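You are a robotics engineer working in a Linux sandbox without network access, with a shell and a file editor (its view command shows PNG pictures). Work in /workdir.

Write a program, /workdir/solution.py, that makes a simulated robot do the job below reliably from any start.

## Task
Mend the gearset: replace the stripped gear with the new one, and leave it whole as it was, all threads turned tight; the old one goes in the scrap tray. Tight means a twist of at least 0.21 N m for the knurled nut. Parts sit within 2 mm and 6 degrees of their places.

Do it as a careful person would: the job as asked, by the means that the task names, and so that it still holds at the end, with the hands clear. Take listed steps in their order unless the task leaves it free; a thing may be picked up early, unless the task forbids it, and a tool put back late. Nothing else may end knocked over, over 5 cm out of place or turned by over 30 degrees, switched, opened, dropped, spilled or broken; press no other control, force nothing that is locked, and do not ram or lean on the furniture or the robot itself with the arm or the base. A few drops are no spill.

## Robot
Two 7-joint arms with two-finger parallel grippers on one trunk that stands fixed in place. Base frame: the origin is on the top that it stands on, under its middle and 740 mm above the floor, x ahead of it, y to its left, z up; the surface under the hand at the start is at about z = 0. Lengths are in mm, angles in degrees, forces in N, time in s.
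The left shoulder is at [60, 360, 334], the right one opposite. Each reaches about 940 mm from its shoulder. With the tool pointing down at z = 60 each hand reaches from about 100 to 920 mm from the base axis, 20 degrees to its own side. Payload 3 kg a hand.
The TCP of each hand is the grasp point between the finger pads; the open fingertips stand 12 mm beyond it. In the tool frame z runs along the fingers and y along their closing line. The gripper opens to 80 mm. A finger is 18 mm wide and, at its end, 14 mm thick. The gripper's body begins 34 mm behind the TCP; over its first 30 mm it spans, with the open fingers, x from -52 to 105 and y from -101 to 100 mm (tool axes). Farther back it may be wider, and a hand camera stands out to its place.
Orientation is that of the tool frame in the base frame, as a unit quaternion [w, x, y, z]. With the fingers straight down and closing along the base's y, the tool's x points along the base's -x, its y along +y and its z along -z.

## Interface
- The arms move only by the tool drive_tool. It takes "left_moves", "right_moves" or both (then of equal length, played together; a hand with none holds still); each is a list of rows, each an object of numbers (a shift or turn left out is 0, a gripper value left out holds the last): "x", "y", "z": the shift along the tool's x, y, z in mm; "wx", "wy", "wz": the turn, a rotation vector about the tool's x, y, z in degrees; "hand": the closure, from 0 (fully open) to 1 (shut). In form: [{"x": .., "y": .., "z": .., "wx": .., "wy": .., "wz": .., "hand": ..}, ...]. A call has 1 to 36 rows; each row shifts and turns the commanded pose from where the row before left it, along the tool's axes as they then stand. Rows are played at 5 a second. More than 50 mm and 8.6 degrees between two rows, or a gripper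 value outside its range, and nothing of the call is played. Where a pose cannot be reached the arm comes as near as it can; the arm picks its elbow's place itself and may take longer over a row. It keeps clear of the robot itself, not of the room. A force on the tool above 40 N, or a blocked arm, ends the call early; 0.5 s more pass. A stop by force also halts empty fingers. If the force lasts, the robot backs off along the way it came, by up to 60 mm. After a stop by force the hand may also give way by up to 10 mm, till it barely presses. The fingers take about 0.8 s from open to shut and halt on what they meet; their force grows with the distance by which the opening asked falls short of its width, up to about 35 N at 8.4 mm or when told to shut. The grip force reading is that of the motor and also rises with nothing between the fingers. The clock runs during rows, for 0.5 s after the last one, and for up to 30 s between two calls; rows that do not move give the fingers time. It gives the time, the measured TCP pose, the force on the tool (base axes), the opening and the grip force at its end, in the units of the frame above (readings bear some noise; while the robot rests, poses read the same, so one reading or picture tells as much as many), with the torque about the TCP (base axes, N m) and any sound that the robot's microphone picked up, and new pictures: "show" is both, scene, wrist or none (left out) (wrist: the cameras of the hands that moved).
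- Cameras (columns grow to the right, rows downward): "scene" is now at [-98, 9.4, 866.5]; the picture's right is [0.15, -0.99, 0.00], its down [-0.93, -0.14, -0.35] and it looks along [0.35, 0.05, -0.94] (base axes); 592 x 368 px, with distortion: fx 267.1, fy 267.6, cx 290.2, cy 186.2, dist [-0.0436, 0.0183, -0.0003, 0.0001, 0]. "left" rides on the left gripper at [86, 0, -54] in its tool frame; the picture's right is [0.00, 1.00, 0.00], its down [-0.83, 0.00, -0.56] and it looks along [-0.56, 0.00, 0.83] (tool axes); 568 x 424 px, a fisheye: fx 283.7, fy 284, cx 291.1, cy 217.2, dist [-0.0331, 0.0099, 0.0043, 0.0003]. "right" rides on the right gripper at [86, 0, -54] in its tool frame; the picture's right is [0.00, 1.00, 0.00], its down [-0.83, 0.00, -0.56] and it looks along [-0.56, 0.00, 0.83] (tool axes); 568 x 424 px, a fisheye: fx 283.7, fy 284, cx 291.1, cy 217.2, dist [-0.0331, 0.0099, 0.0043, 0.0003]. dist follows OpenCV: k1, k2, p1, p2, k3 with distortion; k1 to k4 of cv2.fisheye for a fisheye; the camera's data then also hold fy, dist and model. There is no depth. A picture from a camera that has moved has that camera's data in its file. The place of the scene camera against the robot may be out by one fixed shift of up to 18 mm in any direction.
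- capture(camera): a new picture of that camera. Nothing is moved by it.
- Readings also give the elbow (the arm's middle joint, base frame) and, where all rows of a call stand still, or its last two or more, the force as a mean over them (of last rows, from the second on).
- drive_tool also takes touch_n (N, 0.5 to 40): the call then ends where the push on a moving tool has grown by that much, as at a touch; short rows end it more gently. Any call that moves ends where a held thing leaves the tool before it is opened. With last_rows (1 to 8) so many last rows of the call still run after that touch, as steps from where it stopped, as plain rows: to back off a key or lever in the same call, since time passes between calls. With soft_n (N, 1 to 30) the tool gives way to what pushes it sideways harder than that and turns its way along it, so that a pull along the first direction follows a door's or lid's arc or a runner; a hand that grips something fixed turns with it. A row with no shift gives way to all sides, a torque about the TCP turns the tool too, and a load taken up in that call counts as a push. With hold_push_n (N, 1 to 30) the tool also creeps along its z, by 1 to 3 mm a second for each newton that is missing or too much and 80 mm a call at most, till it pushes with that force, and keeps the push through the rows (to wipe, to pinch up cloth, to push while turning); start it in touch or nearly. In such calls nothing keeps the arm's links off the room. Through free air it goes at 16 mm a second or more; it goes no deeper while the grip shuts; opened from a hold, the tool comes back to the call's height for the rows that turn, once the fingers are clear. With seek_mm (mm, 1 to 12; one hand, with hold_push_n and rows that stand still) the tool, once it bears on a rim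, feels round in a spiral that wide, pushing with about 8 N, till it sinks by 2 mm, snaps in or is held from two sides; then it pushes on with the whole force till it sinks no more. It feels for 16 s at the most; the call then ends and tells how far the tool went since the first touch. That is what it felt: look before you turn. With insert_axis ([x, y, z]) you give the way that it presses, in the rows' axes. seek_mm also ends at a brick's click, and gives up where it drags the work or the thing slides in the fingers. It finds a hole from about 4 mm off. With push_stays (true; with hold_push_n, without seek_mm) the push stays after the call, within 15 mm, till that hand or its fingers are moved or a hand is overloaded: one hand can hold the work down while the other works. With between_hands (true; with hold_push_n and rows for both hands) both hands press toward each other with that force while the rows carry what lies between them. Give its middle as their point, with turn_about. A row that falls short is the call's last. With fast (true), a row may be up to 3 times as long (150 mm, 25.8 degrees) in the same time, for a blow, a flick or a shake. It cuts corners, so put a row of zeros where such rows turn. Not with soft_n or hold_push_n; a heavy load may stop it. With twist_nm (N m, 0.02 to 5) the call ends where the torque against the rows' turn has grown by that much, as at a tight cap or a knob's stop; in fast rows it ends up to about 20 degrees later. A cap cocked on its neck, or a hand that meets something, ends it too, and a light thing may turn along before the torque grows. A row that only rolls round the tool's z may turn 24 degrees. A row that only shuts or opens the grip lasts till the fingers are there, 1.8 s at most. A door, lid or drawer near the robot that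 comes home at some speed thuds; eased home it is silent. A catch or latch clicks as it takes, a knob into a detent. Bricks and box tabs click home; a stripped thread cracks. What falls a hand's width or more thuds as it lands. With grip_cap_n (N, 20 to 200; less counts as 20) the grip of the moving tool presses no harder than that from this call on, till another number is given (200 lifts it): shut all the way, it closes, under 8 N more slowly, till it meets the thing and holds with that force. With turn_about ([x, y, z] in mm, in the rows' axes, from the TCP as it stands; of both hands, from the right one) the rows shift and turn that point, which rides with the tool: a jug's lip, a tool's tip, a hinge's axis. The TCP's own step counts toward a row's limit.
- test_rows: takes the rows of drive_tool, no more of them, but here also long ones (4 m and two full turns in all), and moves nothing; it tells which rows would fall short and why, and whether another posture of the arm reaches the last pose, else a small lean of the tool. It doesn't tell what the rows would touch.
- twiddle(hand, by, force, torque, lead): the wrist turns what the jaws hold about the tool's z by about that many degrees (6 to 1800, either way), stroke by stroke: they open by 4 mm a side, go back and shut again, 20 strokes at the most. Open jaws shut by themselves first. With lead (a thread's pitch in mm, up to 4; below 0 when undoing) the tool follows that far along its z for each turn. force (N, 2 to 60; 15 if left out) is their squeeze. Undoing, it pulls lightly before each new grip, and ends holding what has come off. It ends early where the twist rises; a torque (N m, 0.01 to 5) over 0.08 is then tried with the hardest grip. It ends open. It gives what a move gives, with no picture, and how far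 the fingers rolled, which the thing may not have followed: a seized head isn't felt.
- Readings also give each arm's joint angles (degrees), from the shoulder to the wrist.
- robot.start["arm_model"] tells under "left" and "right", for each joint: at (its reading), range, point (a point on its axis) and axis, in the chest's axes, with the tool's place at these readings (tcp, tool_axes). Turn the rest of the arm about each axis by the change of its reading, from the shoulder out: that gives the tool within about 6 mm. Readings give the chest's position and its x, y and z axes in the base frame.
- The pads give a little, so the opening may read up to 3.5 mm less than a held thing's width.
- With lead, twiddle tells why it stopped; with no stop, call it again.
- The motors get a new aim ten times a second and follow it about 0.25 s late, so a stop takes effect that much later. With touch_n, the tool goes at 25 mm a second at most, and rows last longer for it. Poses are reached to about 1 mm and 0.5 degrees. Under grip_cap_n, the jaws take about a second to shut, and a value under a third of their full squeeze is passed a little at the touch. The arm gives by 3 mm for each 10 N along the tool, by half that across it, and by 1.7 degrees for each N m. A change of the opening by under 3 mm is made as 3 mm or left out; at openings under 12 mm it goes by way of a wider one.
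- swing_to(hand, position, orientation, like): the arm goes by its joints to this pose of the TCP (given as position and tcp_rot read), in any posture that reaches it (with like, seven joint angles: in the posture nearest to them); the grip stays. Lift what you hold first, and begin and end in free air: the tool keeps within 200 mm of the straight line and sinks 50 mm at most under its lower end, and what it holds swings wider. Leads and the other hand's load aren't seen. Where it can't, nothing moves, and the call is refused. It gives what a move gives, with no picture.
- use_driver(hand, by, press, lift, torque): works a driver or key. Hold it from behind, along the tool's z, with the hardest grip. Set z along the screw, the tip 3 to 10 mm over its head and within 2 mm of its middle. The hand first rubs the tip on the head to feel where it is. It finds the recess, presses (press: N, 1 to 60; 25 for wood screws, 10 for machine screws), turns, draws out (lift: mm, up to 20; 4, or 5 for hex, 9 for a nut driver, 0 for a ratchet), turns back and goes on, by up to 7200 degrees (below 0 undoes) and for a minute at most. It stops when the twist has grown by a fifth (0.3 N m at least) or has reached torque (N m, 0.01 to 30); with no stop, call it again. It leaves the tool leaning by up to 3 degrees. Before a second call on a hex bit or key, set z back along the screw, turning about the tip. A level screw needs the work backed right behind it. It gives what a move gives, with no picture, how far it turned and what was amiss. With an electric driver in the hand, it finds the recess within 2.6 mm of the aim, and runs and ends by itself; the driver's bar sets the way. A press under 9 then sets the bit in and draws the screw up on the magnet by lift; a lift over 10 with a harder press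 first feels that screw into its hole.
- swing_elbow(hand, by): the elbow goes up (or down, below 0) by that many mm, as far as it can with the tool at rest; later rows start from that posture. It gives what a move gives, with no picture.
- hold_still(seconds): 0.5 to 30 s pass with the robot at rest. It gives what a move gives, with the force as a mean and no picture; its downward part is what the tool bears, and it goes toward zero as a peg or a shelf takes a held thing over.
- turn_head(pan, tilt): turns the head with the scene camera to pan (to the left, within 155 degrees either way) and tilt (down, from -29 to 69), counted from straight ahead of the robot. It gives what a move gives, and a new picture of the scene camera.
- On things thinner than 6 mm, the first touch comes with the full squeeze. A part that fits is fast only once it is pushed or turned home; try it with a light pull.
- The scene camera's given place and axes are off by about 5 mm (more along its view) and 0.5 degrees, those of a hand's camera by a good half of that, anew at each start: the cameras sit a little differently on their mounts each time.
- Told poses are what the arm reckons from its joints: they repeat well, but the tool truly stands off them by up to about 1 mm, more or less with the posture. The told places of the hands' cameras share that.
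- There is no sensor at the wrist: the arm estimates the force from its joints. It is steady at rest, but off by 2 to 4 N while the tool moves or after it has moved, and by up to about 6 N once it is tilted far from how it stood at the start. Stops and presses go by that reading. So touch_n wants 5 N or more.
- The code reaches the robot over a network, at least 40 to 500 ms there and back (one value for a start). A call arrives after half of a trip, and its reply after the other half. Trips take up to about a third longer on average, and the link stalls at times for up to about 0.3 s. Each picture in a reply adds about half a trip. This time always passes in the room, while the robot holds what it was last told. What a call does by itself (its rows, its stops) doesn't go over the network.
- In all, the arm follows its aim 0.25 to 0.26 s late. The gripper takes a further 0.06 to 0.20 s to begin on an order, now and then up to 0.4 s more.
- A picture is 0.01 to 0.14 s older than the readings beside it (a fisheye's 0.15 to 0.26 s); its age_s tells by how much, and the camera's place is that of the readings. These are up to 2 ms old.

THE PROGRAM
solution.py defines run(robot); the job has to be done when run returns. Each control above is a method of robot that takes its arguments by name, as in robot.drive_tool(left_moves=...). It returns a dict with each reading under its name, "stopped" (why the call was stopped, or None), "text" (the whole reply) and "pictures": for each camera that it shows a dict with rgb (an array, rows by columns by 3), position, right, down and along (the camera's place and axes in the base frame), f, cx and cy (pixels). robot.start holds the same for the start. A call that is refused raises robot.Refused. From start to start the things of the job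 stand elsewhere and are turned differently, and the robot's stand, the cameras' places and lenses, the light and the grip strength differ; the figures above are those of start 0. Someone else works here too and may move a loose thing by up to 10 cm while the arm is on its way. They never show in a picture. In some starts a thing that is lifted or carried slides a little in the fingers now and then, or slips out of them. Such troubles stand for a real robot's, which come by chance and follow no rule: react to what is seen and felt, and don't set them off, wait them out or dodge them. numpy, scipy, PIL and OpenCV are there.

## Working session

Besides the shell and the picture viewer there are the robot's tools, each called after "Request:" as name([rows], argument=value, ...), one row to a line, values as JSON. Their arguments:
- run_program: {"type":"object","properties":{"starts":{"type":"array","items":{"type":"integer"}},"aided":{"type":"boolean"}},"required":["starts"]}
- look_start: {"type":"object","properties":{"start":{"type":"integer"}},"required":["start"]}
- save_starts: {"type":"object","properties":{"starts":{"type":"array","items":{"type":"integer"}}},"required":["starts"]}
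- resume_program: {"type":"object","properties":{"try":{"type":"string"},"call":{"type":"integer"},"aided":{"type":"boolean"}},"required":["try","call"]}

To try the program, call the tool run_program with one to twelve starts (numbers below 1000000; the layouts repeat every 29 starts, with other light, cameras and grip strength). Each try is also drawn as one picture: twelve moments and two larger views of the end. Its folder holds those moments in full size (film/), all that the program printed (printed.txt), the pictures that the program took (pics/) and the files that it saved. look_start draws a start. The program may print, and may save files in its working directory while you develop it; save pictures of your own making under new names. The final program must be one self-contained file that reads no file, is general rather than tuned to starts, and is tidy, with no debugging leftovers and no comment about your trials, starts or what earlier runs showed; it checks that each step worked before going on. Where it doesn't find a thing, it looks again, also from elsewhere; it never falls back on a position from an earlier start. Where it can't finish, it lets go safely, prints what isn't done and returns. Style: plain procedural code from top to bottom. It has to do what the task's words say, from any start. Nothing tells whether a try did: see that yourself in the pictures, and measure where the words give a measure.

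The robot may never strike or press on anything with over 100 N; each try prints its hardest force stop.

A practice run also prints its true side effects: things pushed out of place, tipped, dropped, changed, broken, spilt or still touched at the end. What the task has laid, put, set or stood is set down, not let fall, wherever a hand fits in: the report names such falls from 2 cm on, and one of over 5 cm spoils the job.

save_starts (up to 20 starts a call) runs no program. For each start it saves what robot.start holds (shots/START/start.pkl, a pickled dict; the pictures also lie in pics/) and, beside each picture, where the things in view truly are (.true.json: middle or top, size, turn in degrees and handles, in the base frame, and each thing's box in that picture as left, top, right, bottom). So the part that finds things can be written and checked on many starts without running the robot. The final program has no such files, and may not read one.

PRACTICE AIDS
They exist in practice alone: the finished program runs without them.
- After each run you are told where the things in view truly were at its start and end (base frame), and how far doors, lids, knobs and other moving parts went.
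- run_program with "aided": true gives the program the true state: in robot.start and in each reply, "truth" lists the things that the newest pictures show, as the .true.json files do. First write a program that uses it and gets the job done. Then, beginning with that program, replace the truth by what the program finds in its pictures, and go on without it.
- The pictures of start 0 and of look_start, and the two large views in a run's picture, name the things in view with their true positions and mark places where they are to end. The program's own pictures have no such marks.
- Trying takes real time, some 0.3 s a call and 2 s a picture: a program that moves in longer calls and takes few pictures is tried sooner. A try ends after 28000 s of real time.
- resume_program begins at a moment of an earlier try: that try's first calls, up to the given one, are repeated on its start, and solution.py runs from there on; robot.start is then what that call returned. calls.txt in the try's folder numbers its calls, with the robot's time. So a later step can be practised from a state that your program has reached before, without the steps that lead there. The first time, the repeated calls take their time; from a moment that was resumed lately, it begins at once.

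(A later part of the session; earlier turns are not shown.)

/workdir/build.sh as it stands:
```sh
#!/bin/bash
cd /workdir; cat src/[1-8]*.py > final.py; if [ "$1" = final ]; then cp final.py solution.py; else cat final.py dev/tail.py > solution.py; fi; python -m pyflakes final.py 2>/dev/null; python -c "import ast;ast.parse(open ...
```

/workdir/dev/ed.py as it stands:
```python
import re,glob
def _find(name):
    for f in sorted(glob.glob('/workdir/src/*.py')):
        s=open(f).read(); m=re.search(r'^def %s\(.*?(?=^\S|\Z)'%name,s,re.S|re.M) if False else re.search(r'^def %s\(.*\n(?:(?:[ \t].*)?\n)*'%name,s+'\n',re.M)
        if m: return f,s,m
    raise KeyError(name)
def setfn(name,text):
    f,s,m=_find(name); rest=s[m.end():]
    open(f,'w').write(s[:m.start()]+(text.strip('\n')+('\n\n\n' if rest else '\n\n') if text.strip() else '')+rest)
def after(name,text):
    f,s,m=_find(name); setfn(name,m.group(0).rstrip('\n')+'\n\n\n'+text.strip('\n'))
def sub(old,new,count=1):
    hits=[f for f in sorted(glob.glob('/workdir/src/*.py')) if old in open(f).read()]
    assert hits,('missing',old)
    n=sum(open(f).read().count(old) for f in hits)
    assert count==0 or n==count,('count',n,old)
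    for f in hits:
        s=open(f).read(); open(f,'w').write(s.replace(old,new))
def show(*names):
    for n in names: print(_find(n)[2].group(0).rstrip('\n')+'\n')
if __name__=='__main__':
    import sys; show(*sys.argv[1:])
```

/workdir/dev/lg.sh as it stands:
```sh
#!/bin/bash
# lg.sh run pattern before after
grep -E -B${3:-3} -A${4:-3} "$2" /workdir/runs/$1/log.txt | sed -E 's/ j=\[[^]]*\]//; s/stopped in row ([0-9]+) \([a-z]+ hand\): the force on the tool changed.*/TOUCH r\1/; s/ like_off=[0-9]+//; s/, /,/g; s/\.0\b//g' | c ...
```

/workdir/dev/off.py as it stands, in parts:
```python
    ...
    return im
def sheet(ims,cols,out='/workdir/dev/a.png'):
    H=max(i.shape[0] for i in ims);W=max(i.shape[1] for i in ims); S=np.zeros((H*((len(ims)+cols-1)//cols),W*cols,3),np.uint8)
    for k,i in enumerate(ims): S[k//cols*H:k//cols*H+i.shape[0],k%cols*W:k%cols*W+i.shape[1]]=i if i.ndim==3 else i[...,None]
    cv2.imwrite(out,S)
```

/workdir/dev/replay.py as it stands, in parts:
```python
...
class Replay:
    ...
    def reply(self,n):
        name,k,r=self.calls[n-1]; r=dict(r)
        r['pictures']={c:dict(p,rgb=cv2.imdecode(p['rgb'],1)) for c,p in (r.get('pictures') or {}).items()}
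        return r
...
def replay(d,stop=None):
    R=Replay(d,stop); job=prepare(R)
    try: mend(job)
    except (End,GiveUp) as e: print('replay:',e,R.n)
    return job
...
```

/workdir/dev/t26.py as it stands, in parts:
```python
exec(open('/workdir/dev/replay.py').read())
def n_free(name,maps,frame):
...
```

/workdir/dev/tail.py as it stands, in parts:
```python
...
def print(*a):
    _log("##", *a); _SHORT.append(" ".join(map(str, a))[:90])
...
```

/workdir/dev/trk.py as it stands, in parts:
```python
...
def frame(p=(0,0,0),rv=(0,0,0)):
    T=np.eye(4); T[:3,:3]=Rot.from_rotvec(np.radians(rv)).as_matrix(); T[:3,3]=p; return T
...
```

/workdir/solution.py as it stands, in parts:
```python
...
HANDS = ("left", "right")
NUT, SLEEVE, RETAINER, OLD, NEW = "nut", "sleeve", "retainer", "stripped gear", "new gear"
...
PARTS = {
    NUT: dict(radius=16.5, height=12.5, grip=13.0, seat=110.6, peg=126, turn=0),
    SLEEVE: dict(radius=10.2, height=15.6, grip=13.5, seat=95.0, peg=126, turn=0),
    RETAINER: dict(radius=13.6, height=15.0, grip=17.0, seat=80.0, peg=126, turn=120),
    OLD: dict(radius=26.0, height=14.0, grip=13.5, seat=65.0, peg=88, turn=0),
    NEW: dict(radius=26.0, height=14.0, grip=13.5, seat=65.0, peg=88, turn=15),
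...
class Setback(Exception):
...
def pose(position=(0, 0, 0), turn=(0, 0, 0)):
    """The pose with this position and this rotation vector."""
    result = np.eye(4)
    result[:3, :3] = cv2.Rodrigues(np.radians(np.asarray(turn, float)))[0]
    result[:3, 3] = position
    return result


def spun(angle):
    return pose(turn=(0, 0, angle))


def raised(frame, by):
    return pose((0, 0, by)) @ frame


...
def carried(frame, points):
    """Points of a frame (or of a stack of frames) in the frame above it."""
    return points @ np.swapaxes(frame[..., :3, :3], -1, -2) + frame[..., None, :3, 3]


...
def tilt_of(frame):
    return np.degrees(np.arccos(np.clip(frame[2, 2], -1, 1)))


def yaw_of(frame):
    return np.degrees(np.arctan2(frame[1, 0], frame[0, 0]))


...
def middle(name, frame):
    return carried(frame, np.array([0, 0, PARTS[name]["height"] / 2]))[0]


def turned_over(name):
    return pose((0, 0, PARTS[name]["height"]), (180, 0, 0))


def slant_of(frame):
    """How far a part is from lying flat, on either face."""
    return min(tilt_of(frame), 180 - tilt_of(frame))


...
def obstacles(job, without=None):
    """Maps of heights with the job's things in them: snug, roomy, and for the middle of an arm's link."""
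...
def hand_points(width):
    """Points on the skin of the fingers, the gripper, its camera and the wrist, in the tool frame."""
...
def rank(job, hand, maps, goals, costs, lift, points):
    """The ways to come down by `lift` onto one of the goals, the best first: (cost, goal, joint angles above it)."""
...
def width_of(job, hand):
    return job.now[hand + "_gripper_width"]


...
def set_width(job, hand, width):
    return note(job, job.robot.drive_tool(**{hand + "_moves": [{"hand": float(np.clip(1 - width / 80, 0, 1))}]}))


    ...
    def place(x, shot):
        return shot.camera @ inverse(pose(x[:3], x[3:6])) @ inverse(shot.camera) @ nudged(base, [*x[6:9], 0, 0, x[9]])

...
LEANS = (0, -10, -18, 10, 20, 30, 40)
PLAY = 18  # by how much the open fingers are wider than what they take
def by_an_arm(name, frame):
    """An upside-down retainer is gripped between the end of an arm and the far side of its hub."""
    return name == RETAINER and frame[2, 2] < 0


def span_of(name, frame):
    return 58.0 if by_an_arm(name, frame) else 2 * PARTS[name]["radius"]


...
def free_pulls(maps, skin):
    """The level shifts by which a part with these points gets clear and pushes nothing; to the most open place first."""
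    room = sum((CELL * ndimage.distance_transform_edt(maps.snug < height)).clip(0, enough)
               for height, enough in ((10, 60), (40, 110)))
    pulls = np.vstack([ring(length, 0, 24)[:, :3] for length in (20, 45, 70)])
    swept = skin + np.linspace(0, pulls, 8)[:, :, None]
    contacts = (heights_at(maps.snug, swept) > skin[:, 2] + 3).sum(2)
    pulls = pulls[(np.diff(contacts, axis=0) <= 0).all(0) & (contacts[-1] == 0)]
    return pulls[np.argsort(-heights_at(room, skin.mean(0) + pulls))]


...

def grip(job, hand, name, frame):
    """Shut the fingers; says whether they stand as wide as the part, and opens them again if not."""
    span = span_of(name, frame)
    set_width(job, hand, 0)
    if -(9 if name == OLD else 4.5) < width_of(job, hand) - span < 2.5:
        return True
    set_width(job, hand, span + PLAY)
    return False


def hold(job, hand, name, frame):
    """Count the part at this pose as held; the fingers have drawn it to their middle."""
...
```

Request:
run_program(starts=[107,108,112,113,114,115,116,117,118,119,120,121])

```text
start 107: the program ran to its end; ended at 813 s after 354 calls; force stops 0; side effects: none; picture: runs/023_start107/film.png
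truly, at the start (base frame, mm): new gear middle [294.0, -178.0, 7.0], turned -54.0 degrees; planet gear middle [263.0, -21.0, 72.0], turned -90.0 degrees; planet gear middle [263.0, 41.0, 72.0], turned -90.0 degrees; retainer plate middle [236.0, 10.0, 87.0], turned -90.0 degrees; spacer sleeve middle [245.0, 10.0, 103.0], turned -90.0 degrees; knurled nut middle [245.0, 10.0, 117.0], turned -90.0 degrees; stripped gear middle [209.0, 10.0, 72.0], turned -90.0 degrees; scrap top [114.0, 176.0, 4.0], turned -73.0 degrees; gear leaflet middle [523.0, -82.0, 133.0], turned -99.0 degrees; lid middle [690.0, 370.0, 153.0], turned -90.0 degrees; lubricant can middle [690.0, 370.0, 81.0], turned -90.0 degrees; yellow parts bin middle [620.0, -460.0, 63.0], turned -87.0 degrees
truly, at the end (base frame, mm): new gear middle [209.0, 10.0, 72.0], turned -165.0 degrees; planet gear middle [263.0, -21.0, 72.0], turned -90.0 degrees; planet gear middle [263.0, 41.0, 72.0], turned -90.0 degrees; retainer plate middle [236.0, 10.0, 87.0], turned -90.0 degrees; spacer sleeve middle [245.0, 10.0, 103.0], turned 9.0 degrees; knurled nut middle [245.0, 10.0, 117.0], turned 72.0 degrees; stripped gear middle [115.0, 177.0, 11.0], turned -120.0 degrees; scrap top [114.0, 177.0, 4.0], turned -73.0 degrees; lid middle [690.0, 370.0, 153.0], turned -90.0 degrees; lubricant can middle [690.0, 370.0, 81.0], turned -90.0 degrees; yellow parts bin middle [620.0, -460.0, 63.0], turned -87.0 degrees
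Setback: the nut slipped from the fingers | Setback: the new gear slipped from the fingers | The gearset is mended. cpu 107

start 108: the program ran to its end; ended at 808 s after 366 calls; force stops 0; side effects: none; picture: runs/023_start108/film.png
truly, at the start (base frame, mm): new gear middle [218.0, -360.0, 7.0], turned 59.0 degrees; planet gear middle [213.0, -171.0, 72.0], turned -90.0 degrees; planet gear middle [213.0, -108.0, 72.0], turned -90.0 degrees; retainer plate middle [186.0, -140.0, 87.0], turned -90.0 degrees; spacer sleeve middle [195.0, -140.0, 103.0], turned -90.0 degrees; knurled nut middle [195.0, -140.0, 117.0], turned -90.0 degrees; stripped gear middle [159.0, -140.0, 72.0], turned -90.0 degrees; scrap top [144.0, 40.0, 4.0], turned -76.0 degrees; gear leaflet middle [405.0, -103.0, 133.0], turned -99.0 degrees; lid middle [640.0, 220.0, 153.0], turned -90.0 degrees; lubricant can middle [640.0, 220.0, 81.0], turned -90.0 degrees; yellow parts bin middle [570.0, -610.0, 63.0], turned -87.0 degrees; enamel mug middle [185.0, -510.0, 40.0], turned -177.0 degrees
truly, at the end (base frame, mm): new gear middle [159.0, -140.0, 72.0], turned 60.0 degrees; planet gear middle [213.0, -171.0, 72.0], turned -90.0 degrees; planet gear middle [213.0, -108.0, 72.0], turned -90.0 degrees; retainer plate middle [186.0, -140.0, 87.0], turned -90.0 degrees; spacer sleeve middle [195.0, -140.0, 103.0], turned -112.0 degrees; knurled nut middle [195.0, -140.0, 117.0], turned 98.0 degrees; stripped gear middle [143.0, 40.0, 11.0], turned -75.0 degrees; scrap top [144.0, 40.0, 4.0], turned -76.0 degrees; lid middle [640.0, 220.0, 153.0], turned -90.0 degrees; lubricant can middle [640.0, 220.0, 81.0], turned -90.0 degrees
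The gearset is mended. cpu 113

start 112: the program ran to its end; ended at 743 s after 321 calls; force stops 0; side effects: none; picture: runs/023_start112/film.png
truly, at the start (base frame, mm): new gear middle [235.0, -222.0, 7.0], turned 105.0 degrees; planet gear middle [263.0, -71.0, 72.0], turned -90.0 degrees; planet gear middle [263.0, -9.0, 72.0], turned -90.0 degrees; retainer plate middle [236.0, -40.0, 87.0], turned -90.0 degrees; knurled nut middle [245.0, -40.0, 117.0], turned -90.0 degrees; stripped gear middle [209.0, -40.0, 72.0], turned -90.0 degrees; scrap top [190.0, 191.0, 4.0], turned -56.0 degrees; lid middle [690.0, 320.0, 153.0], turned -90.0 degrees; lubricant can middle [690.0, 320.0, 81.0], turned -90.0 degrees; yellow parts bin middle [620.0, -510.0, 63.0], turned -87.0 degrees; gear leaflet middle [475.0, -61.0, 133.0], turned -76.0 degrees
truly, at the end (base frame, mm): new gear middle [209.0, -40.0, 72.0], turned 15.0 degrees; planet gear middle [263.0, -71.0, 72.0], turned -90.0 degrees; planet gear middle [263.0, -9.0, 72.0], turned -90.0 degrees; retainer plate middle [236.0, -40.0, 87.0], turned -90.0 degrees; spacer sleeve middle [245.0, -40.0, 103.0], turned -61.0 degrees; knurled nut middle [245.0, -40.0, 117.0], turned -37.0 degrees; stripped gear middle [191.0, 193.0, 11.0], turned 150.0 degrees; scrap top [190.0, 191.0, 4.0], turned -56.0 degrees; lid middle [690.0, 320.0, 153.0], turned -90.0 degrees; lubricant can middle [690.0, 320.0, 81.0], turned -90.0 degrees; yellow parts bin middle [620.0, -510.0, 63.0], turned -87.0 degrees
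The gearset is mended. cpu 81

start 113: the program ran to its end; ended at 1037 s after 542 calls; force stops 0; side effects: none; picture: runs/023_start113/film.png
truly, at the start (base frame, mm): new gear middle [325.0, -280.0, 7.0], turned -14.0 degrees; planet gear middle [263.0, -171.0, 72.0], turned -90.0 degrees; planet gear middle [263.0, -108.0, 72.0], turned -90.0 degrees; retainer plate middle [236.0, -140.0, 87.0], turned -90.0 degrees; spacer sleeve middle [245.0, -140.0, 103.0], turned -90.0 degrees; knurled nut middle [245.0, -140.0, 117.0], turned -90.0 degrees; stripped gear middle [209.0, -140.0, 72.0], turned -90.0 degrees; scrap top [272.0, 78.0, 4.0], turned -80.0 degrees; lid middle [690.0, 220.0, 153.0], turned -90.0 degrees; gear leaflet middle [511.0, -202.0, 133.0], turned -92.0 degrees; enamel mug middle [235.0, -510.0, 40.0], turned -177.0 degrees; lubricant can middle [690.0, 220.0, 81.0], turned -90.0 degrees
truly, at the end (base frame, mm): new gear middle [209.0, -140.0, 72.0], turned 15.0 degrees; planet gear middle [263.0, -171.0, 72.0], turned -90.0 degrees; planet gear middle [263.0, -108.0, 72.0], turned -90.0 degrees; retainer plate middle [236.0, -140.0, 87.0], turned -90.0 degrees; spacer sleeve middle [346.0, -41.0, 10.0], turned 40.0 degrees; knurled nut middle [180.0, -9.0, 7.0], turned -104.0 degrees; stripped gear middle [276.0, 78.0, 11.0], turned -59.0 degrees; scrap top [272.0, 78.0, 4.0], turned -80.0 degrees; lid middle [690.0, 220.0, 153.0], turned -90.0 degrees; gear leaflet middle [511.0, -202.0, 133.0], turned -92.0 degrees
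| Setback: no hand gets at the sleeve | Setback: no hand gets at the sleeve | Setback: no hand gets at the sleeve | Setback: no hand gets at the sleeve | Setback: no hand gets at the sleeve | Setback: no hand gets at the sleeve | Setback: no hand gets at the sleeve | Setback: no hand gets at the sleeve | Setback: no hand gets at the sleeve | Setback: no hand gets at the sleeve | Setback: no hand gets at the sleeve | Setback: no hand gets at the sleeve | Setback: no hand gets at the sleeve | Setback: no hand gets at the sleeve | Setback: no hand gets at the sleeve | Setback: no hand gets at the sleeve | Stopped, as the sleeve could not be brought to its place. Not done: put on the sleeve, put cpu 290

start 114: the program ran to its end; ended at 778 s after 332 calls; force stops 0; side effects: none; picture: runs/023_start114/film.png
truly, at the start (base frame, mm): new gear middle [270.0, -182.0, 7.0], turned -115.0 degrees; planet gear middle [263.0, -71.0, 72.0], turned -90.0 degrees; planet gear middle [263.0, -9.0, 72.0], turned -90.0 degrees; retainer plate middle [236.0, -40.0, 87.0], turned -90.0 degrees; spacer sleeve middle [245.0, -40.0, 103.0], turned -90.0 degrees; knurled nut middle [245.0, -40.0, 117.0], turned -90.0 degrees; stripped gear middle [209.0, -40.0, 72.0], turned -90.0 degrees; scrap top [140.0, 96.0, 4.0], turned -107.0 degrees; lid middle [690.0, 320.0, 153.0], turned -90.0 degrees; gear leaflet middle [562.0, 26.0, 133.0], turned -90.0 degrees; lubricant can middle [690.0, 320.0, 81.0], turned -90.0 degrees; yellow parts bin middle [620.0, -510.0, 63.0], turned -87.0 degrees
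truly, at the end (base frame, mm): new gear middle [209.0, -40.0, 72.0], turned 120.0 degrees; planet gear middle [263.0, -71.0, 72.0], turned -90.0 degrees; planet gear middle [263.0, -9.0, 72.0], turned -90.0 degrees; retainer plate middle [236.0, -40.0, 87.0], turned -90.0 degrees; spacer sleeve middle [245.0, -40.0, 103.0], turned -121.0 degrees; knurled nut middle [245.0, -40.0, 117.0], turned 116.0 degrees; stripped gear middle [143.0, 95.0, 11.0], turned 45.0 degrees; scrap top [140.0, 96.0, 4.0], turned -107.0 degrees; lid middle [690.0, 320.0, 153.0], turned -90.0 degrees; lubricant can middle [690.0, 320.0, 81.0], turned -90.0 degrees; yellow parts bin middle [620.0, -510.0, 63.0], turned -87.0 degrees
The gearset is mended. cpu 78

start 115: the program ran to its end; ended at 821 s after 320 calls; force stops 0; side effects: none; picture: runs/023_start115/film.png
truly, at the start (base frame, mm): new gear middle [240.0, -208.0, 7.0], turned -98.0 degrees; planet gear middle [263.0, -71.0, 72.0], turned -90.0 degrees; planet gear middle [263.0, -9.0, 72.0], turned -90.0 degrees; retainer plate middle [236.0, -40.0, 87.0], turned -90.0 degrees; knurled nut middle [245.0, -40.0, 117.0], turned -90.0 degrees; stripped gear middle [209.0, -40.0, 72.0], turned -90.0 degrees; scrap top [135.0, 122.0, 4.0], turned -103.0 degrees; lid middle [690.0, 320.0, 153.0], turned -90.0 degrees; lubricant can middle [690.0, 320.0, 81.0], turned -90.0 degrees; yellow parts bin middle [620.0, -510.0, 63.0], turned -87.0 degrees; gear leaflet middle [525.0, -67.0, 133.0], turned -73.0 degrees
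truly, at the end (base frame, mm): new gear middle [208.0, -40.0, 72.0], turned 164.0 degrees; planet gear middle [263.0, -71.0, 72.0], turned -90.0 degrees; planet gear middle [263.0, -9.0, 72.0], turned -90.0 degrees; retainer plate middle [236.0, -40.0, 87.0], turned -90.0 degrees; spacer sleeve middle [245.0, -40.0, 103.0], turned -33.0 degrees; knurled nut middle [245.0, -40.0, 117.0], turned -125.0 degrees; stripped gear middle [137.0, 121.0, 11.0], turned -135.0 degrees; scrap top [135.0, 122.0, 4.0], turned -103.0 degrees; lid middle [690.0, 320.0, 153.0], turned -90.0 degrees; lubricant can middle [690.0, 320.0, 81.0], turned -90.0 degrees; yellow parts bin middle [620.0, -510.0, 63.0], turned -87.0 degrees
The gearset is mended. cpu 79

start 116: the program ran to its end; ended at 681 s after 316 calls; force stops 0; side effects: none; picture: runs/023_start116/film.png
truly, at the start (base frame, mm): new gear middle [113.0, -166.0, 7.0], turned -23.0 degrees; planet gear middle [263.0, 29.0, 72.0], turned -90.0 degrees; planet gear middle [263.0, 91.0, 72.0], turned -90.0 degrees; retainer plate middle [236.0, 60.0, 87.0], turned -90.0 degrees; spacer sleeve middle [245.0, 60.0, 103.0], turned -90.0 degrees; knurled nut middle [245.0, 60.0, 117.0], turned -90.0 degrees; stripped gear middle [209.0, 60.0, 72.0], turned -90.0 degrees; scrap top [267.0, 249.0, 4.0], turned -62.0 degrees; lid middle [690.0, 420.0, 153.0], turned -90.0 degrees; gear leaflet middle [560.0, 32.0, 133.0], turned -98.0 degrees; lubricant can middle [690.0, 420.0, 81.0], turned -90.0 degrees
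truly, at the end (base frame, mm): new gear middle [209.0, 60.0, 72.0], turned -105.0 degrees; planet gear middle [263.0, 29.0, 72.0], turned -90.0 degrees; planet gear middle [263.0, 91.0, 72.0], turned -90.0 degrees; retainer plate middle [250.0, 68.0, 87.0], turned 150.0 degrees; spacer sleeve middle [245.0, 60.0, 103.0], turned -59.0 degrees; knurled nut middle [245.0, 60.0, 117.0], turned -123.0 degrees; stripped gear middle [269.0, 251.0, 11.0], turned -90.0 degrees; scrap top [267.0, 249.0, 4.0], turned -62.0 degrees; lid middle [690.0, 420.0, 153.0], turned -90.0 degrees; yellow parts bin middle [620.0, -410.0, 63.0], turned -87.0 degrees; lubricant can middle [690.0, 420.0, 81.0], turned -90.0 degrees
The gearset is mended. cpu 73

start 117: the program ran to its end; ended at 757 s after 325 calls; force stops 0; side effects: none; picture: runs/023_start117/film.png
truly, at the start (base frame, mm): new gear middle [145.0, -212.0, 7.0], turned -22.0 degrees; planet gear middle [213.0, -71.0, 72.0], turned -90.0 degrees; planet gear middle [213.0, -9.0, 72.0], turned -90.0 degrees; retainer plate middle [186.0, -40.0, 87.0], turned -90.0 degrees; knurled nut middle [195.0, -40.0, 117.0], turned -90.0 degrees; stripped gear middle [159.0, -40.0, 72.0], turned -90.0 degrees; scrap top [118.0, 152.0, 4.0], turned -66.0 degrees; lid middle [640.0, 320.0, 153.0], turned -90.0 degrees; lubricant can middle [640.0, 320.0, 81.0], turned -90.0 degrees; gear leaflet middle [476.0, 33.0, 133.0], turned -91.0 degrees; yellow parts bin middle [570.0, -510.0, 63.0], turned -87.0 degrees
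truly, at the end (base frame, mm): new gear middle [159.0, -40.0, 72.0], turned -90.0 degrees; planet gear middle [213.0, -71.0, 72.0], turned -90.0 degrees; planet gear middle [213.0, -9.0, 72.0], turned -90.0 degrees; retainer plate middle [186.0, -40.0, 87.0], turned -90.0 degrees; spacer sleeve middle [195.0, -40.0, 103.0], turned -90.0 degrees; knurled nut middle [195.0, -40.0, 117.0], turned 144.0 degrees; stripped gear middle [120.0, 152.0, 11.0], turned 120.0 degrees; scrap top [118.0, 152.0, 4.0], turned -66.0 degrees; lid middle [640.0, 320.0, 153.0], turned -90.0 degrees; yellow parts bin middle [570.0, -510.0, 63.0], turned -87.0 degrees; lubricant can middle [640.0, 320.0, 81.0], turned -90.0 degrees
The gearset is mended. cpu 76

start 118: the program ran to its end; ended at 829 s after 370 calls; force stops 0; side effects: none; picture: runs/023_start118/film.png
truly, at the start (base frame, mm): new gear middle [81.0, -77.0, 7.0], turned 140.0 degrees; planet gear middle [263.0, -121.0, 72.0], turned -90.0 degrees; planet gear middle [263.0, -58.0, 72.0], turned -90.0 degrees; retainer plate middle [236.0, -90.0, 87.0], turned -90.0 degrees; spacer sleeve middle [245.0, -90.0, 103.0], turned -90.0 degrees; knurled nut middle [245.0, -90.0, 117.0], turned -90.0 degrees; stripped gear middle [209.0, -90.0, 72.0], turned -90.0 degrees; scrap top [160.0, 59.0, 4.0], turned -123.0 degrees; lid middle [690.0, 270.0, 153.0], turned -90.0 degrees; gear leaflet middle [517.0, -139.0, 133.0], turned -80.0 degrees; yellow parts bin middle [620.0, -560.0, 63.0], turned -87.0 degrees; lubricant can middle [690.0, 270.0, 81.0], turned -90.0 degrees; enamel mug middle [235.0, -460.0, 40.0], turned -177.0 degrees
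truly, at the end (base frame, mm): new gear middle [209.0, -90.0, 72.0], turned -105.0 degrees; planet gear middle [263.0, -121.0, 72.0], turned -90.0 degrees; planet gear middle [263.0, -58.0, 72.0], turned -90.0 degrees; retainer plate middle [236.0, -90.0, 87.0], turned -90.0 degrees; spacer sleeve middle [245.0, -90.0, 103.0], turned -91.0 degrees; knurled nut middle [245.0, -90.0, 117.0], turned 45.0 degrees; stripped gear middle [159.0, 59.0, 11.0], turned 30.0 degrees; scrap top [160.0, 59.0, 4.0], turned -123.0 degrees; lid middle [690.0, 270.0, 153.0], turned -90.0 degrees; gear leaflet middle [517.0, -139.0, 133.0], turned -80.0 degrees; lubricant can middle [690.0, 270.0, 81.0], turned -90.0 degrees
Setback: the new gear is not where it was | The gearset is mended. cpu 101

start 119: the program ran to its end; ended at 687 s after 321 calls; force stops 0; side effects: none; picture: runs/023_start119/film.png
truly, at the start (base frame, mm): new gear middle [312.0, -197.0, 7.0], turned 161.0 degrees; planet gear middle [263.0, -71.0, 72.0], turned -90.0 degrees; planet gear middle [263.0, -8.0, 72.0], turned -90.0 degrees; retainer plate middle [236.0, -40.0, 87.0], turned -90.0 degrees; spacer sleeve middle [245.0, -40.0, 103.0], turned -90.0 degrees; knurled nut middle [245.0, -40.0, 117.0], turned -90.0 degrees; stripped gear middle [209.0, -40.0, 72.0], turned -90.0 degrees; scrap top [185.0, 132.0, 4.0], turned -91.0 degrees; lid middle [690.0, 320.0, 153.0], turned -90.0 degrees; gear leaflet middle [565.0, -33.0, 133.0], turned -73.0 degrees; lubricant can middle [690.0, 320.0, 81.0], turned -90.0 degrees
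truly, at the end (base frame, mm): new gear middle [209.0, -40.0, 72.0], turned 45.0 degrees; planet gear middle [263.0, -71.0, 72.0], turned -90.0 degrees; planet gear middle [263.0, -8.0, 72.0], turned -90.0 degrees; retainer plate middle [236.0, -39.0, 87.0], turned -90.0 degrees; spacer sleeve middle [245.0, -40.0, 103.0], turned -60.0 degrees; knurled nut middle [245.0, -40.0, 117.0], turned -52.0 degrees; stripped gear middle [188.0, 133.0, 11.0], turned -60.0 degrees; scrap top [186.0, 132.0, 4.0], turned -91.0 degrees; lid middle [690.0, 320.0, 153.0], turned -90.0 degrees; lubricant can middle [690.0, 320.0, 81.0], turned -90.0 degrees; yellow parts bin middle [620.0, -510.0, 63.0], turned -87.0 degrees
Setback: the retainer slipped from the fingers | The gearset is mended. cpu 88

start 120: the program ran to its end; ended at 906 s after 371 calls; force stops 0; side effects: none; picture: runs/023_start120/film.png
truly, at the start (base frame, mm): new gear middle [161.0, -115.0, 7.0], turned -159.0 degrees; planet gear middle [213.0, 29.0, 72.0], turned -90.0 degrees; planet gear middle [213.0, 92.0, 72.0], turned -90.0 degrees; retainer plate middle [186.0, 60.0, 87.0], turned -90.0 degrees; spacer sleeve middle [195.0, 60.0, 103.0], turned -90.0 degrees; knurled nut middle [195.0, 60.0, 117.0], turned -90.0 degrees; stripped gear middle [159.0, 60.0, 72.0], turned -90.0 degrees; scrap top [232.0, 286.0, 4.0], turned -93.0 degrees; lid middle [640.0, 420.0, 153.0], turned -90.0 degrees; gear leaflet middle [449.0, 162.0, 133.0], turned -79.0 degrees; lubricant can middle [640.0, 420.0, 81.0], turned -90.0 degrees
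truly, at the end (base frame, mm): new gear middle [159.0, 60.0, 72.0], turned 60.0 degrees; planet gear middle [213.0, 29.0, 72.0], turned -90.0 degrees; planet gear middle [213.0, 92.0, 72.0], turned -90.0 degrees; retainer plate middle [186.0, 60.0, 87.0], turned -90.0 degrees; spacer sleeve middle [195.0, 60.0, 103.0], turned 90.0 degrees; knurled nut middle [195.0, 60.0, 117.0], turned -152.0 degrees; stripped gear middle [230.0, 285.0, 11.0], turned -90.0 degrees; scrap top [232.0, 286.0, 4.0], turned -93.0 degrees; lid middle [640.0, 420.0, 153.0], turned -90.0 degrees; lubricant can middle [640.0, 420.0, 81.0], turned -90.0 degrees; gear leaflet middle [449.0, 162.0, 133.0], turned -79.0 degrees; yellow parts bin middle [570.0, -410.0, 63.0], turned -87.0 degrees
Setback: the fingers did not close on the new gear | The gearset is mended. cpu 106

start 121: the program ran to its end; ended at 769 s after 322 calls; force stops 0; side effects: none; picture: runs/023_start121/film.png
truly, at the start (base frame, mm): new gear middle [332.0, -243.0, 7.0], turned 75.0 degrees; planet gear middle [263.0, -71.0, 72.0], turned -90.0 degrees; planet gear middle [263.0, -9.0, 72.0], turned -90.0 degrees; retainer plate middle [236.0, -40.0, 87.0], turned -90.0 degrees; spacer sleeve middle [245.0, -40.0, 103.0], turned -90.0 degrees; knurled nut middle [245.0, -40.0, 117.0], turned -90.0 degrees; stripped gear middle [209.0, -40.0, 72.0], turned -90.0 degrees; scrap top [227.0, 152.0, 4.0], turned -110.0 degrees; lid middle [690.0, 320.0, 153.0], turned -90.0 degrees; gear leaflet middle [545.0, 55.0, 133.0], turned -94.0 degrees; lubricant can middle [690.0, 320.0, 81.0], turned -90.0 degrees; yellow parts bin middle [620.0, -510.0, 63.0], turned -87.0 degrees;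 scrap tray middle [227.0, 152.0, 14.0], turned -110.0 degrees
truly, at the end (base frame, mm): new gear middle [209.0, -40.0, 72.0], turned -30.0 degrees; planet gear middle [263.0, -71.0, 72.0], turned -90.0 degrees; planet gear middle [263.0, -9.0, 72.0], turned -90.0 degrees; retainer plate middle [236.0, -40.0, 87.0], turned -90.0 degrees; spacer sleeve middle [245.0, -40.0, 103.0], turned 14.0 degrees; knurled nut middle [245.0, -40.0, 117.0], turned -143.0 degrees; stripped gear middle [231.0, 152.0, 11.0], turned -90.0 degrees; scrap top [227.0, 152.0, 4.0], turned -110.0 degrees; lid middle [690.0, 320.0, 153.0], turned -90.0 degrees; lubricant can middle [690.0, 320.0, 81.0], turned -90.0 degrees; yellow parts bin middle [620.0, -510.0, 63.0], turned -87.0 degrees
The gearset is mended. cpu 78
```

```bash
cd /workdir && grep -n "^##" runs/023_start113/log.txt | head -5; dev/lg.sh 023_start113 "slipped" 6 60 190 | grep -v "best_fit" | head -50; python - <<'E'
exec(open('dev/replay.py').read())
import re
L=open('runs/023_start113/log.txt').read()
ns=[(int(a),{'l':'left','r':'right'}[b]) for a,b in re.findall(r'^(\d+) drive (\w).*show',L,re.M)]
R=Replay('023_start113'); print(ns[-4:])
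ims=[R.reply(n)['pictures'][h]['rgb'][...,::-1] for n,h in ns[-2:]]
cv2.imwrite('dev/a.png',np.hstack(ims))
E
```

```text
175:## Setback: the sleeve slipped from the fingers
318:## Setback: no hand gets at the sleeve
353:## Setback: no hand gets at the sleeve
388:## Setback: no hand gets at the sleeve
423:## Setback: no hand gets at the sleeve
152 drive l t=274 p=[245,-140,108.6] w=38.8 F=[-2,-0,-0] {'touch_n': 10} 
153 drive l t=275 p=[245,-140,108.6] w=19.6 F=[-2,-0,-0]  
154 drive l t=276 p=[244.7,-139.3,153.7] w=19.6 F=[-1,-0,-1]  
   > rank left 14400->760 cost 40 at [340,-30,14]
155 swing l t=280 p=[325.4,-138.1,153.5] w=19.6 F=[-2,-1,0]  
156 swing l t=282 p=[340.1,-31,74.5] w=0 F=[-0,-0,2]  stopped (left hand): the held thing left the tool; the commanded pose is now the measured one
## Setback: the sleeve slipped from the fingers
   > rank left 108->288 cost 0 at [312,-34,110]
   > rank right 108->281 cost 34 at [329,-58,111]
157 drive l t=285 p=[340,-31.1,74.5] w=80 F=[-0,-0,2]  
158 swing l t=286 p=[311.6,-34.1,109.6] w=80 F=[-0,0,-1]  
160 drive l t=287 p=[312.1,-34,109.5] w=80 F=[-1,0,-1] {'show': 'wrist'} 
   > rank left 108->288 cost 2 at [337,-3,110]
   > rank right 108->281 cost 35 at [344,-60,111]
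161 drive l t=289 p=[312.1,-34,109.5] w=80 F=[-0,0,-1]  
162 swing l t=292 p=[337.6,-3.4,109.7] w=80 F=[-2,-0,-1]  
164 drive l t=293 p=[337.6,-3.4,109.7] w=80 F=[-2,-0,-1] {'show': 'wrist'} 
   > inspect sleeve at [340,-31,0] True [348.5,-55.7,9.7] yaw 38.7 tilt 89.2 true None
   > rank left 48->81 cost 3 at [245,-140,97]
   > rank right 48->0 
165 drive l t=302 p=[337.6,-3.4,109.6] w=45 F=[-2,-0,-1]  
166 swing l t=304 p=[244.8,-140.1,157.3] w=45 F=[-1,1,-1]  
168 drive l t=304 p=[245.2,-139.8,157.4] w=45 F=[-1,1,0] {'show': 'wrist'} 
   > register [245,-140,-0.5] yaw -0.6 tilt 0 m=0.61
169 drive l t=309 p=[245.2,-139.8,157.3] w=45 F=[-1,1,0]  
170 drive l t=311 p=[245,-139.8,121.4] w=45 F=[-2,-0,-1] {'touch_n': 15} 
171 drive l t=313 p=[245,-139.7,96.2] w=45 F=[-1,1,0] {'touch_n': 10} 
172 drive l t=314 p=[245,-139.7,96.3] w=27.4 F=[-1,1,0]  
173 drive l t=316 p=[245.6,-139.7,157.2] w=27.4 F=[0,-1,-1]  
   > rank left 14400->779 cost 64 at [400,130,17]
174 swing l t=319 p=[245,-59.3,156.5] w=27.4 F=[-1,-1,-0]  
175 swing l t=321 p=[400,130.2,76.9] w=27.4 F=[-1,-0,-1]  
177 drive l t=324 p=[400.1,130.7,31.3] w=27.4 F=[-1,0,-0] {'touch_n': 10} 
178 drive l t=326 p=[400.1,130.1,16.8] w=27.4 F=[-0,-0,0] {'touch_n': 6} TOUCH r10
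179 drive l t=327 p=[400.1,130.2,16.8] w=45.4 F=[-1,-0,-0]  
180 drive l t=329 p=[399.9,130.1,77.2] w=45.4 F=[-0,-0,1]  
181 drive l t=330 p=[399.9,130,77] w=45.4 F=[0,-0,1] {'show': 'wrist'} 
   > rank left 48->18 cost 3 at [209,-140,78]
   > rank right 48->0 
182 drive l t=332 p=[399.9,130.1,77] w=70.4 F=[-0,-0,1]  
183 swing l t=334 p=[399.5,50.2,187] w=70.4 F=[-0,1,-0]  
184 swing l t=336 p=[208.9,-139.6,154.2] w=70.4 F=[-1,0,1]  
186 drive l t=337 p=[208.9,-139.5,154.1] w=70.4 F=[-1,-0,1] {'show': 'wrist'} 
   > register [244.2,-140.4,-0.3] yaw -0.5 tilt 0.1 m=0.67
187 drive l t=338 p=[208.3,-140.3,154.7] w=70.4 F=[-0,1,1]  
188 drive l t=341 p=[208.3,-140.4,103] w=70.4 F=[-1,-0,1] {'touch_n': 15} 
189 drive l t=342 p=[208,-140.1,77.9] w=70.4 F=[-1,-0,-0] {'touch_n': 10} 
190 drive l t=344 p=[208,-140,77.8] w=51 F=[-1,-0,0]  
[(511, 'left'), (515, 'left'), (526, 'left'), (530, 'left')]
```

View /workdir/dev/a.png

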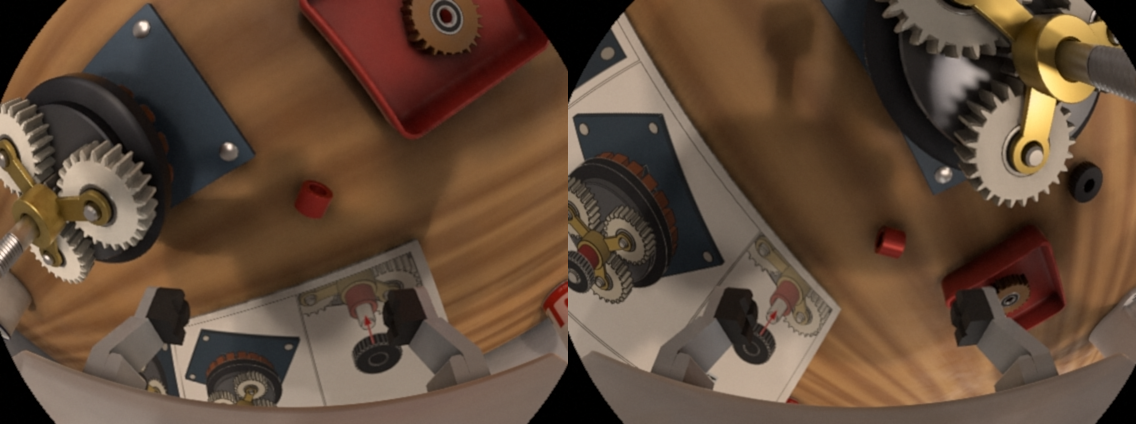

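```bash
cd /workdir && sed -n '300,425p' runs/023_start113/log.txt | grep -v best_fit | sed -E 's/ j=\[[^]]*\]//; s/stopped in row ([0-9]+) \([a-z]+ hand\): the force on the tool changed.*/TOUCH r\1/; s/, /,/g; s/\.0\b//g' | cut -c1-150 | head -52; grep "inspect sleeve" runs/023_start113/log.txt | cut -c1-120
```

```text
238 drive l t=425 p=[244,-139.8,145.9] w=27.4 F=[-1,1,0] {'touch_n': 10} 
239 drive l t=430 p=[244.3,-139.9,96.1] w=27.4 F=[1,2,4] {'touch_n': 8} 
240 drive l t=431 p=[244.3,-139.9,96.1] w=27.4 F=[2,0,0]  
241 drive l t=432 p=[243.5,-139.9,95.9] w=45.4 F=[-1,0,0]  
242 drive l t=434 p=[243.9,-139.9,157.2] w=45.4 F=[-1,-0,1]  
243 drive l t=435 p=[244,-140,157] w=45.4 F=[-1,0,1] {'show': 'wrist'} 
   > register [244.6,-140.1,-0.1] yaw -0.6 tilt 0.1 m=0.67
   > rank left 140->0 
   > rank right 140->0 
244 drive l t=440 p=[244,-140,157] w=0 F=[-1,-0,1]  
   > rank left 25->75 cost 3 at [353,-62,31]
245 swing l t=442 p=[353.6,-61.9,91.2] w=0 F=[-1,-0,1] like_off=2  
247 drive l t=444 p=[353.4,-62,45.3] w=0 F=[0,0,0] {'touch_n': 10} 
248 drive l t=447 p=[353.6,-62.2,33.2] w=0 F=[-1,1,2] {'touch_n': 6} TOUCH r8
249 drive l t=448 p=[346.5,-43,33.6] w=0 F=[-1,-1,1] {'touch_n': 20} 
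250 drive l t=450 p=[346.4,-42.6,90.6] w=0 F=[-1,1,-1]  
## Setback: no hand gets at the sleeve
   > rank left 108->283 cost 1 at [353,-12,110]
   > rank right 108->277 cost 35 at [329,-64,111]
251 drive l t=453 p=[346.3,-42.9,91] w=79.6 F=[-1,1,-1]  
252 swing l t=454 p=[352.4,-12.1,109.6] w=79.6 F=[-1,0,0] like_off=0  
254 drive l t=455 p=[352.6,-11.9,109.5] w=79.6 F=[-1,0,0] {'show': 'wrist'} 
   > rank left 108->283 cost 2 at [315,-26,110]
   > rank right 108->277 cost 35 at [329,-64,111]
255 drive l t=457 p=[352.6,-11.9,109.5] w=79.6 F=[-1,0,0]  
256 swing l t=460 p=[315,-25,110] w=79.6 F=[0,-0,0] like_off=4  
258 drive l t=461 p=[315.1,-25.1,110] w=79.6 F=[0,-0,0] {'show': 'wrist'} 
   > inspect sleeve at [341,-37,0] True [346.4,-48.9,10] yaw 40.6 tilt 88.2 true None
   > rank left 140->0 
   > rank right 140->0 
259 drive l t=468 p=[315.1,-25.1,110] w=0 F=[0,-0,0]  
   > rank left 26->74 cost 1 at [351,-55,32]
260 swing l t=470 p=[351.4,-54.4,91.1] w=0 F=[-2,2,1] like_off=1  
262 drive l t=472 p=[351.4,-54.6,45.2] w=0 F=[-2,0,1] {'touch_n': 10} 
263 drive l t=475 p=[351.9,-54.7,32] w=0 F=[-2,-0,1] {'touch_n': 6} TOUCH r9
264 drive l t=476 p=[343.4,-35.8,32.4] w=0 F=[-1,-0,0] {'touch_n': 20} 
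265 drive l t=478 p=[343.8,-36.2,91.6] w=0 F=[-0,-1,-1]  
## Setback: no hand gets at the sleeve
   > rank left 108->294 cost 1 at [313,-19,110]
   > rank right 108->287 cost 34 at [327,-57,111]
266 drive l t=481 p=[343.9,-36.2,91.3] w=79.6 F=[-0,-1,-2]  
267 swing l t=482 p=[312.8,-18.3,109.8] w=79.6 F=[-1,1,-0] like_off=5  
269 drive l t=483 p=[312.9,-18.4,109.9] w=79.6 F=[-0,-1,-1] {'show': 'wrist'} 
   > rank left 108->294 cost 2 at [350,-5,110]
   > rank right 108->287 cost 34 at [327,-57,111]
270 drive l t=485 p=[312.9,-18.4,109.9] w=79.6 F=[-0,-1,-1]  
271 swing l t=488 p=[350.3,-4.4,109.6] w=79.6 F=[-2,0,-0] like_off=3  
273 drive l t=489 p=[350.2,-4.5,109.7] w=79.6 F=[-2,-0,-1] {'show': 'wrist'} 
   > inspect sleeve at [339,-30,0] True [356.4,-60.6,10.4] yaw -138 tilt 91.7 true None
   > rank left 140->0 
   > rank right 140->0 
274 drive l t=497 p=[350.2,-4.5,109.7] w=0 F=[-2,0,-1]  
   > inspect sleeve at [340.0, -31.0, 0.0] True [348.5, -55.7, 9.7] yaw 38.7 tilt 89.2 true None
   > inspect sleeve at [341.0, -37.0, 0.0] True [346.4, -48.9, 10.0] yaw 40.6 tilt 88.2 true None
   > inspect sleeve at [339.0, -30.0, 0.0] True [356.4, -60.6, 10.4] yaw -138.0 tilt 91.7 true None
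   > inspect sleeve at [349.0, -42.0, 0.0] True [343.5, -42.2, 9.8] yaw 40.8 tilt 89.7 true None
   > inspect sleeve at [336.0, -24.0, 0.0] True [342.1, -39.9, 9.8] yaw 40.5 tilt 90.5 true None
   > inspect sleeve at [334.0, -21.0, 0.0] True [341.0, -37.7, 9.9] yaw 40.1 tilt 89.1 true None
   > inspect sleeve at [349.0, -56.0, 0.0] True [342.2, -38.1, 10.1] yaw 39.8 tilt 90.5 true None
   > inspect sleeve at [335.0, -20.0, 0.0] True [351.1, -47.7, 10.0] yaw -138.8 tilt 90.3 true None
   > inspect sleeve at [359.0, -66.0, 0.0] True [352.6, -49.6, 10.0] yaw -138.0 tilt 89.0 true None
   > inspect sleeve at [345.0, -31.0, 0.0] True [351.3, -47.7, 9.5] yaw -139.3 tilt 88.7 true None
   > inspect sleeve at [354.0, -68.0, 0.0] True [351.2, -47.7, 10.1] yaw -137.2 tilt 89.7 true None
   > inspect sleeve at [359.0, -66.0, 0.0] True [340.5, -36.5, 10.3] yaw 40.7 tilt 89.0 true None
   > inspect sleeve at [348.0, -55.0, 0.0] True [350.7, -48.6, 9.8] yaw -140.5 tilt 89.9 true None
   > inspect sleeve at [358.0, -67.0, 0.0] True [351.3, -50.1, 10.4] yaw -139.7 tilt 91.3 true None
   > inspect sleeve at [349.0, -30.0, 0.0] True [339.9, -34.8, 9.5] yaw 42.2 tilt 88.6 true None
   > inspect sleeve at [348.0, -53.0, 0.0] True [342.1, -38.3, 9.7] yaw 39.8 tilt 90.9 true None
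   > inspect sleeve at [334.0, -20.0, 0.0] True [340.4, -35.7, 9.8] yaw 40.4 tilt 88.2 true None
   > inspect sleeve at [348.0, -54.0, 0.0] True [342.0, -37.9, 10.0] yaw 40.5 tilt 89.6 true None
   > inspect sleeve at [334.0, -19.0, 0.0] True [350.7, -46.8, 10.3] yaw -138.8 tilt 92.1 true None
   > inspect sleeve at [358.0, -65.0, 0.0] True [352.5, -48.9, 10.0] yaw -139.1 tilt 90.2 true None
```

```bash
cd /workdir && python - <<'E'
exec(open('dev/ed.py').read().split("if __name__")[0])
setfn('grasps','''
def closing_lines(name, frame):
    """The lines along which the fingers may close on a part: (direction, middle, what speaks against it).

    A part on its side can be taken from any direction, if only to lay it in a more open place.
    """
    centre = middle(name, frame)
    if by_an_arm(name, frame):
        arms = [(frame @ spun(turn))[:3, 0] for turn in (60, 180, 300)]
        return [(sense * arm, centre + 15.5 * arm, 0) for arm in arms for sense in (1, -1)]
    lines = [((frame @ spun(turn))[:3, 1], centre, 0) for turn in np.arange(7.5 * (name == NEW), 360, 15)]
    return lines + [(spun(turn)[:3, 1], centre, 150) for turn in range(0, 360, 15) if on_its_side(frame)]


def grasps(name, frame, leans):
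    """The tool poses that take a part across its middle, and what speaks against each."""
    part, goals, costs = PARTS[name], [], []
    fingers = hand_points(span_of(name, frame) + PLAY)
    axis = frame[:3, 2] * np.sign(frame[2, 2])
    over = np.array([0, 0, 1.0]) if on_its_side(frame) else axis
    for across, centre, cost in closing_lines(name, frame):
        if abs(across[2]) > 0.55:
            continue
        level = pose()
        level[:3, 1], level[:3, 2] = across, (across * across[2] - (0, 0, 1)) / np.sqrt(1 - across[2] ** 2)
        level[:3, 0] = np.cross(across, level[:3, 2])
        square = np.degrees(np.arctan2(-axis @ level[:3, 0], -axis @ level[:3, 2]))
        for lean in ([square] if abs(square) < 45 else []) + [lean for lean in leans if abs(lean - square) > 4]:
            goal = pose(centre + over * (part["grip"] - part["height"] / 2)) @ level @ pose(turn=(0, lean, 0))
            sunk = 0.2 - carried(goal, fingers)[:, 2].min()
            for up in np.maximum((0, 2.5), min(sunk, 5)):
                goals.append(raised(goal, up))
                costs.append(cost + 8 * up + 40 * abs(across[2]) + (lean != square) * (45 + 0.5 * abs(lean - square)))
    return goals, costs
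''')
after('slant_of','''
def on_its_side(frame):
    return slant_of(frame) > 60
''')
setfn('grip','''
def grip(job, hand, name, frame):
    """Shut the fingers; says whether they stand as wide as the part, and opens them again if not."""
    span = span_of(name, frame)
    least, most = (PARTS[name]["height"], span + 5) if on_its_side(frame) else (span - 4.5 * (name == OLD), span)
    set_width(job, hand, 0)
    if least - 4.5 < width_of(job, hand) < most + 2.5:
        return True
    set_width(job, hand, span + PLAY)
    return False
''')
sub("gets clear and pushes nothing; to the most open place first.","gets clear and pushes nothing, the best first.")
E
./build.sh; cat > dev/t27.py <<'E'
exec(open('/workdir/dev/replay.py').read())
old={}; exec(open('/workdir/runs/023_start113/solution.py').read().split('# ======== development only')[0],old)
fr=pose((3,4,0),(5,8,33))@turned_over(RETAINER)
a=np.array(old['grasps'](RETAINER,fr,LEANS)[0]); b=np.array(grasps(RETAINER,fr,LEANS)[0]); print(len(a),len(b),np.abs(a[:,None]-b).max((2,3)).min(1).max())
R=Replay('023_start113',243); job=old['prepare'](R)
try: old['mend'](job)
except End as e: print(e,R.n)
pickle.dump({k:v for k,v in vars(job).items() if k not in('robot','steps')},open('/workdir/dev/j113.pkl','wb'))
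g,c=grasps(SLEEVE,job.poses[SLEEVE],LEANS)
for h in HANDS:
    w=rank(job,h,obstacles(job,SLEEVE),g,c,60,hand_points(38.4)); print(h,len(w),[(round(x[0]),round(yaw_of(x[1])),round(180-tilt_of(x[1]))) for x in w[:30:3]])
E
python dev/t27.py
```

```text
1932 final.py
84 84 5.329070518200751e-15
Setback: the sleeve slipped from the fingers
end 243
left 93 [(239, 165, 10), (242, 180, 10), (243, 180, 20), (250, 165, 0), (254, -165, 20), (254, 165, 20), (259, 165, 10), (262, 0, 20), (262, 180, 20), (262, 180, 20)]
right 88 [(240, 180, 10), (242, 165, 10), (244, 165, 10), (251, -165, 20), (253, 165, 20), (254, -165, 20), (260, 180, 20), (261, 180, 20), (263, 180, 20), (264, 165, 10)]
```

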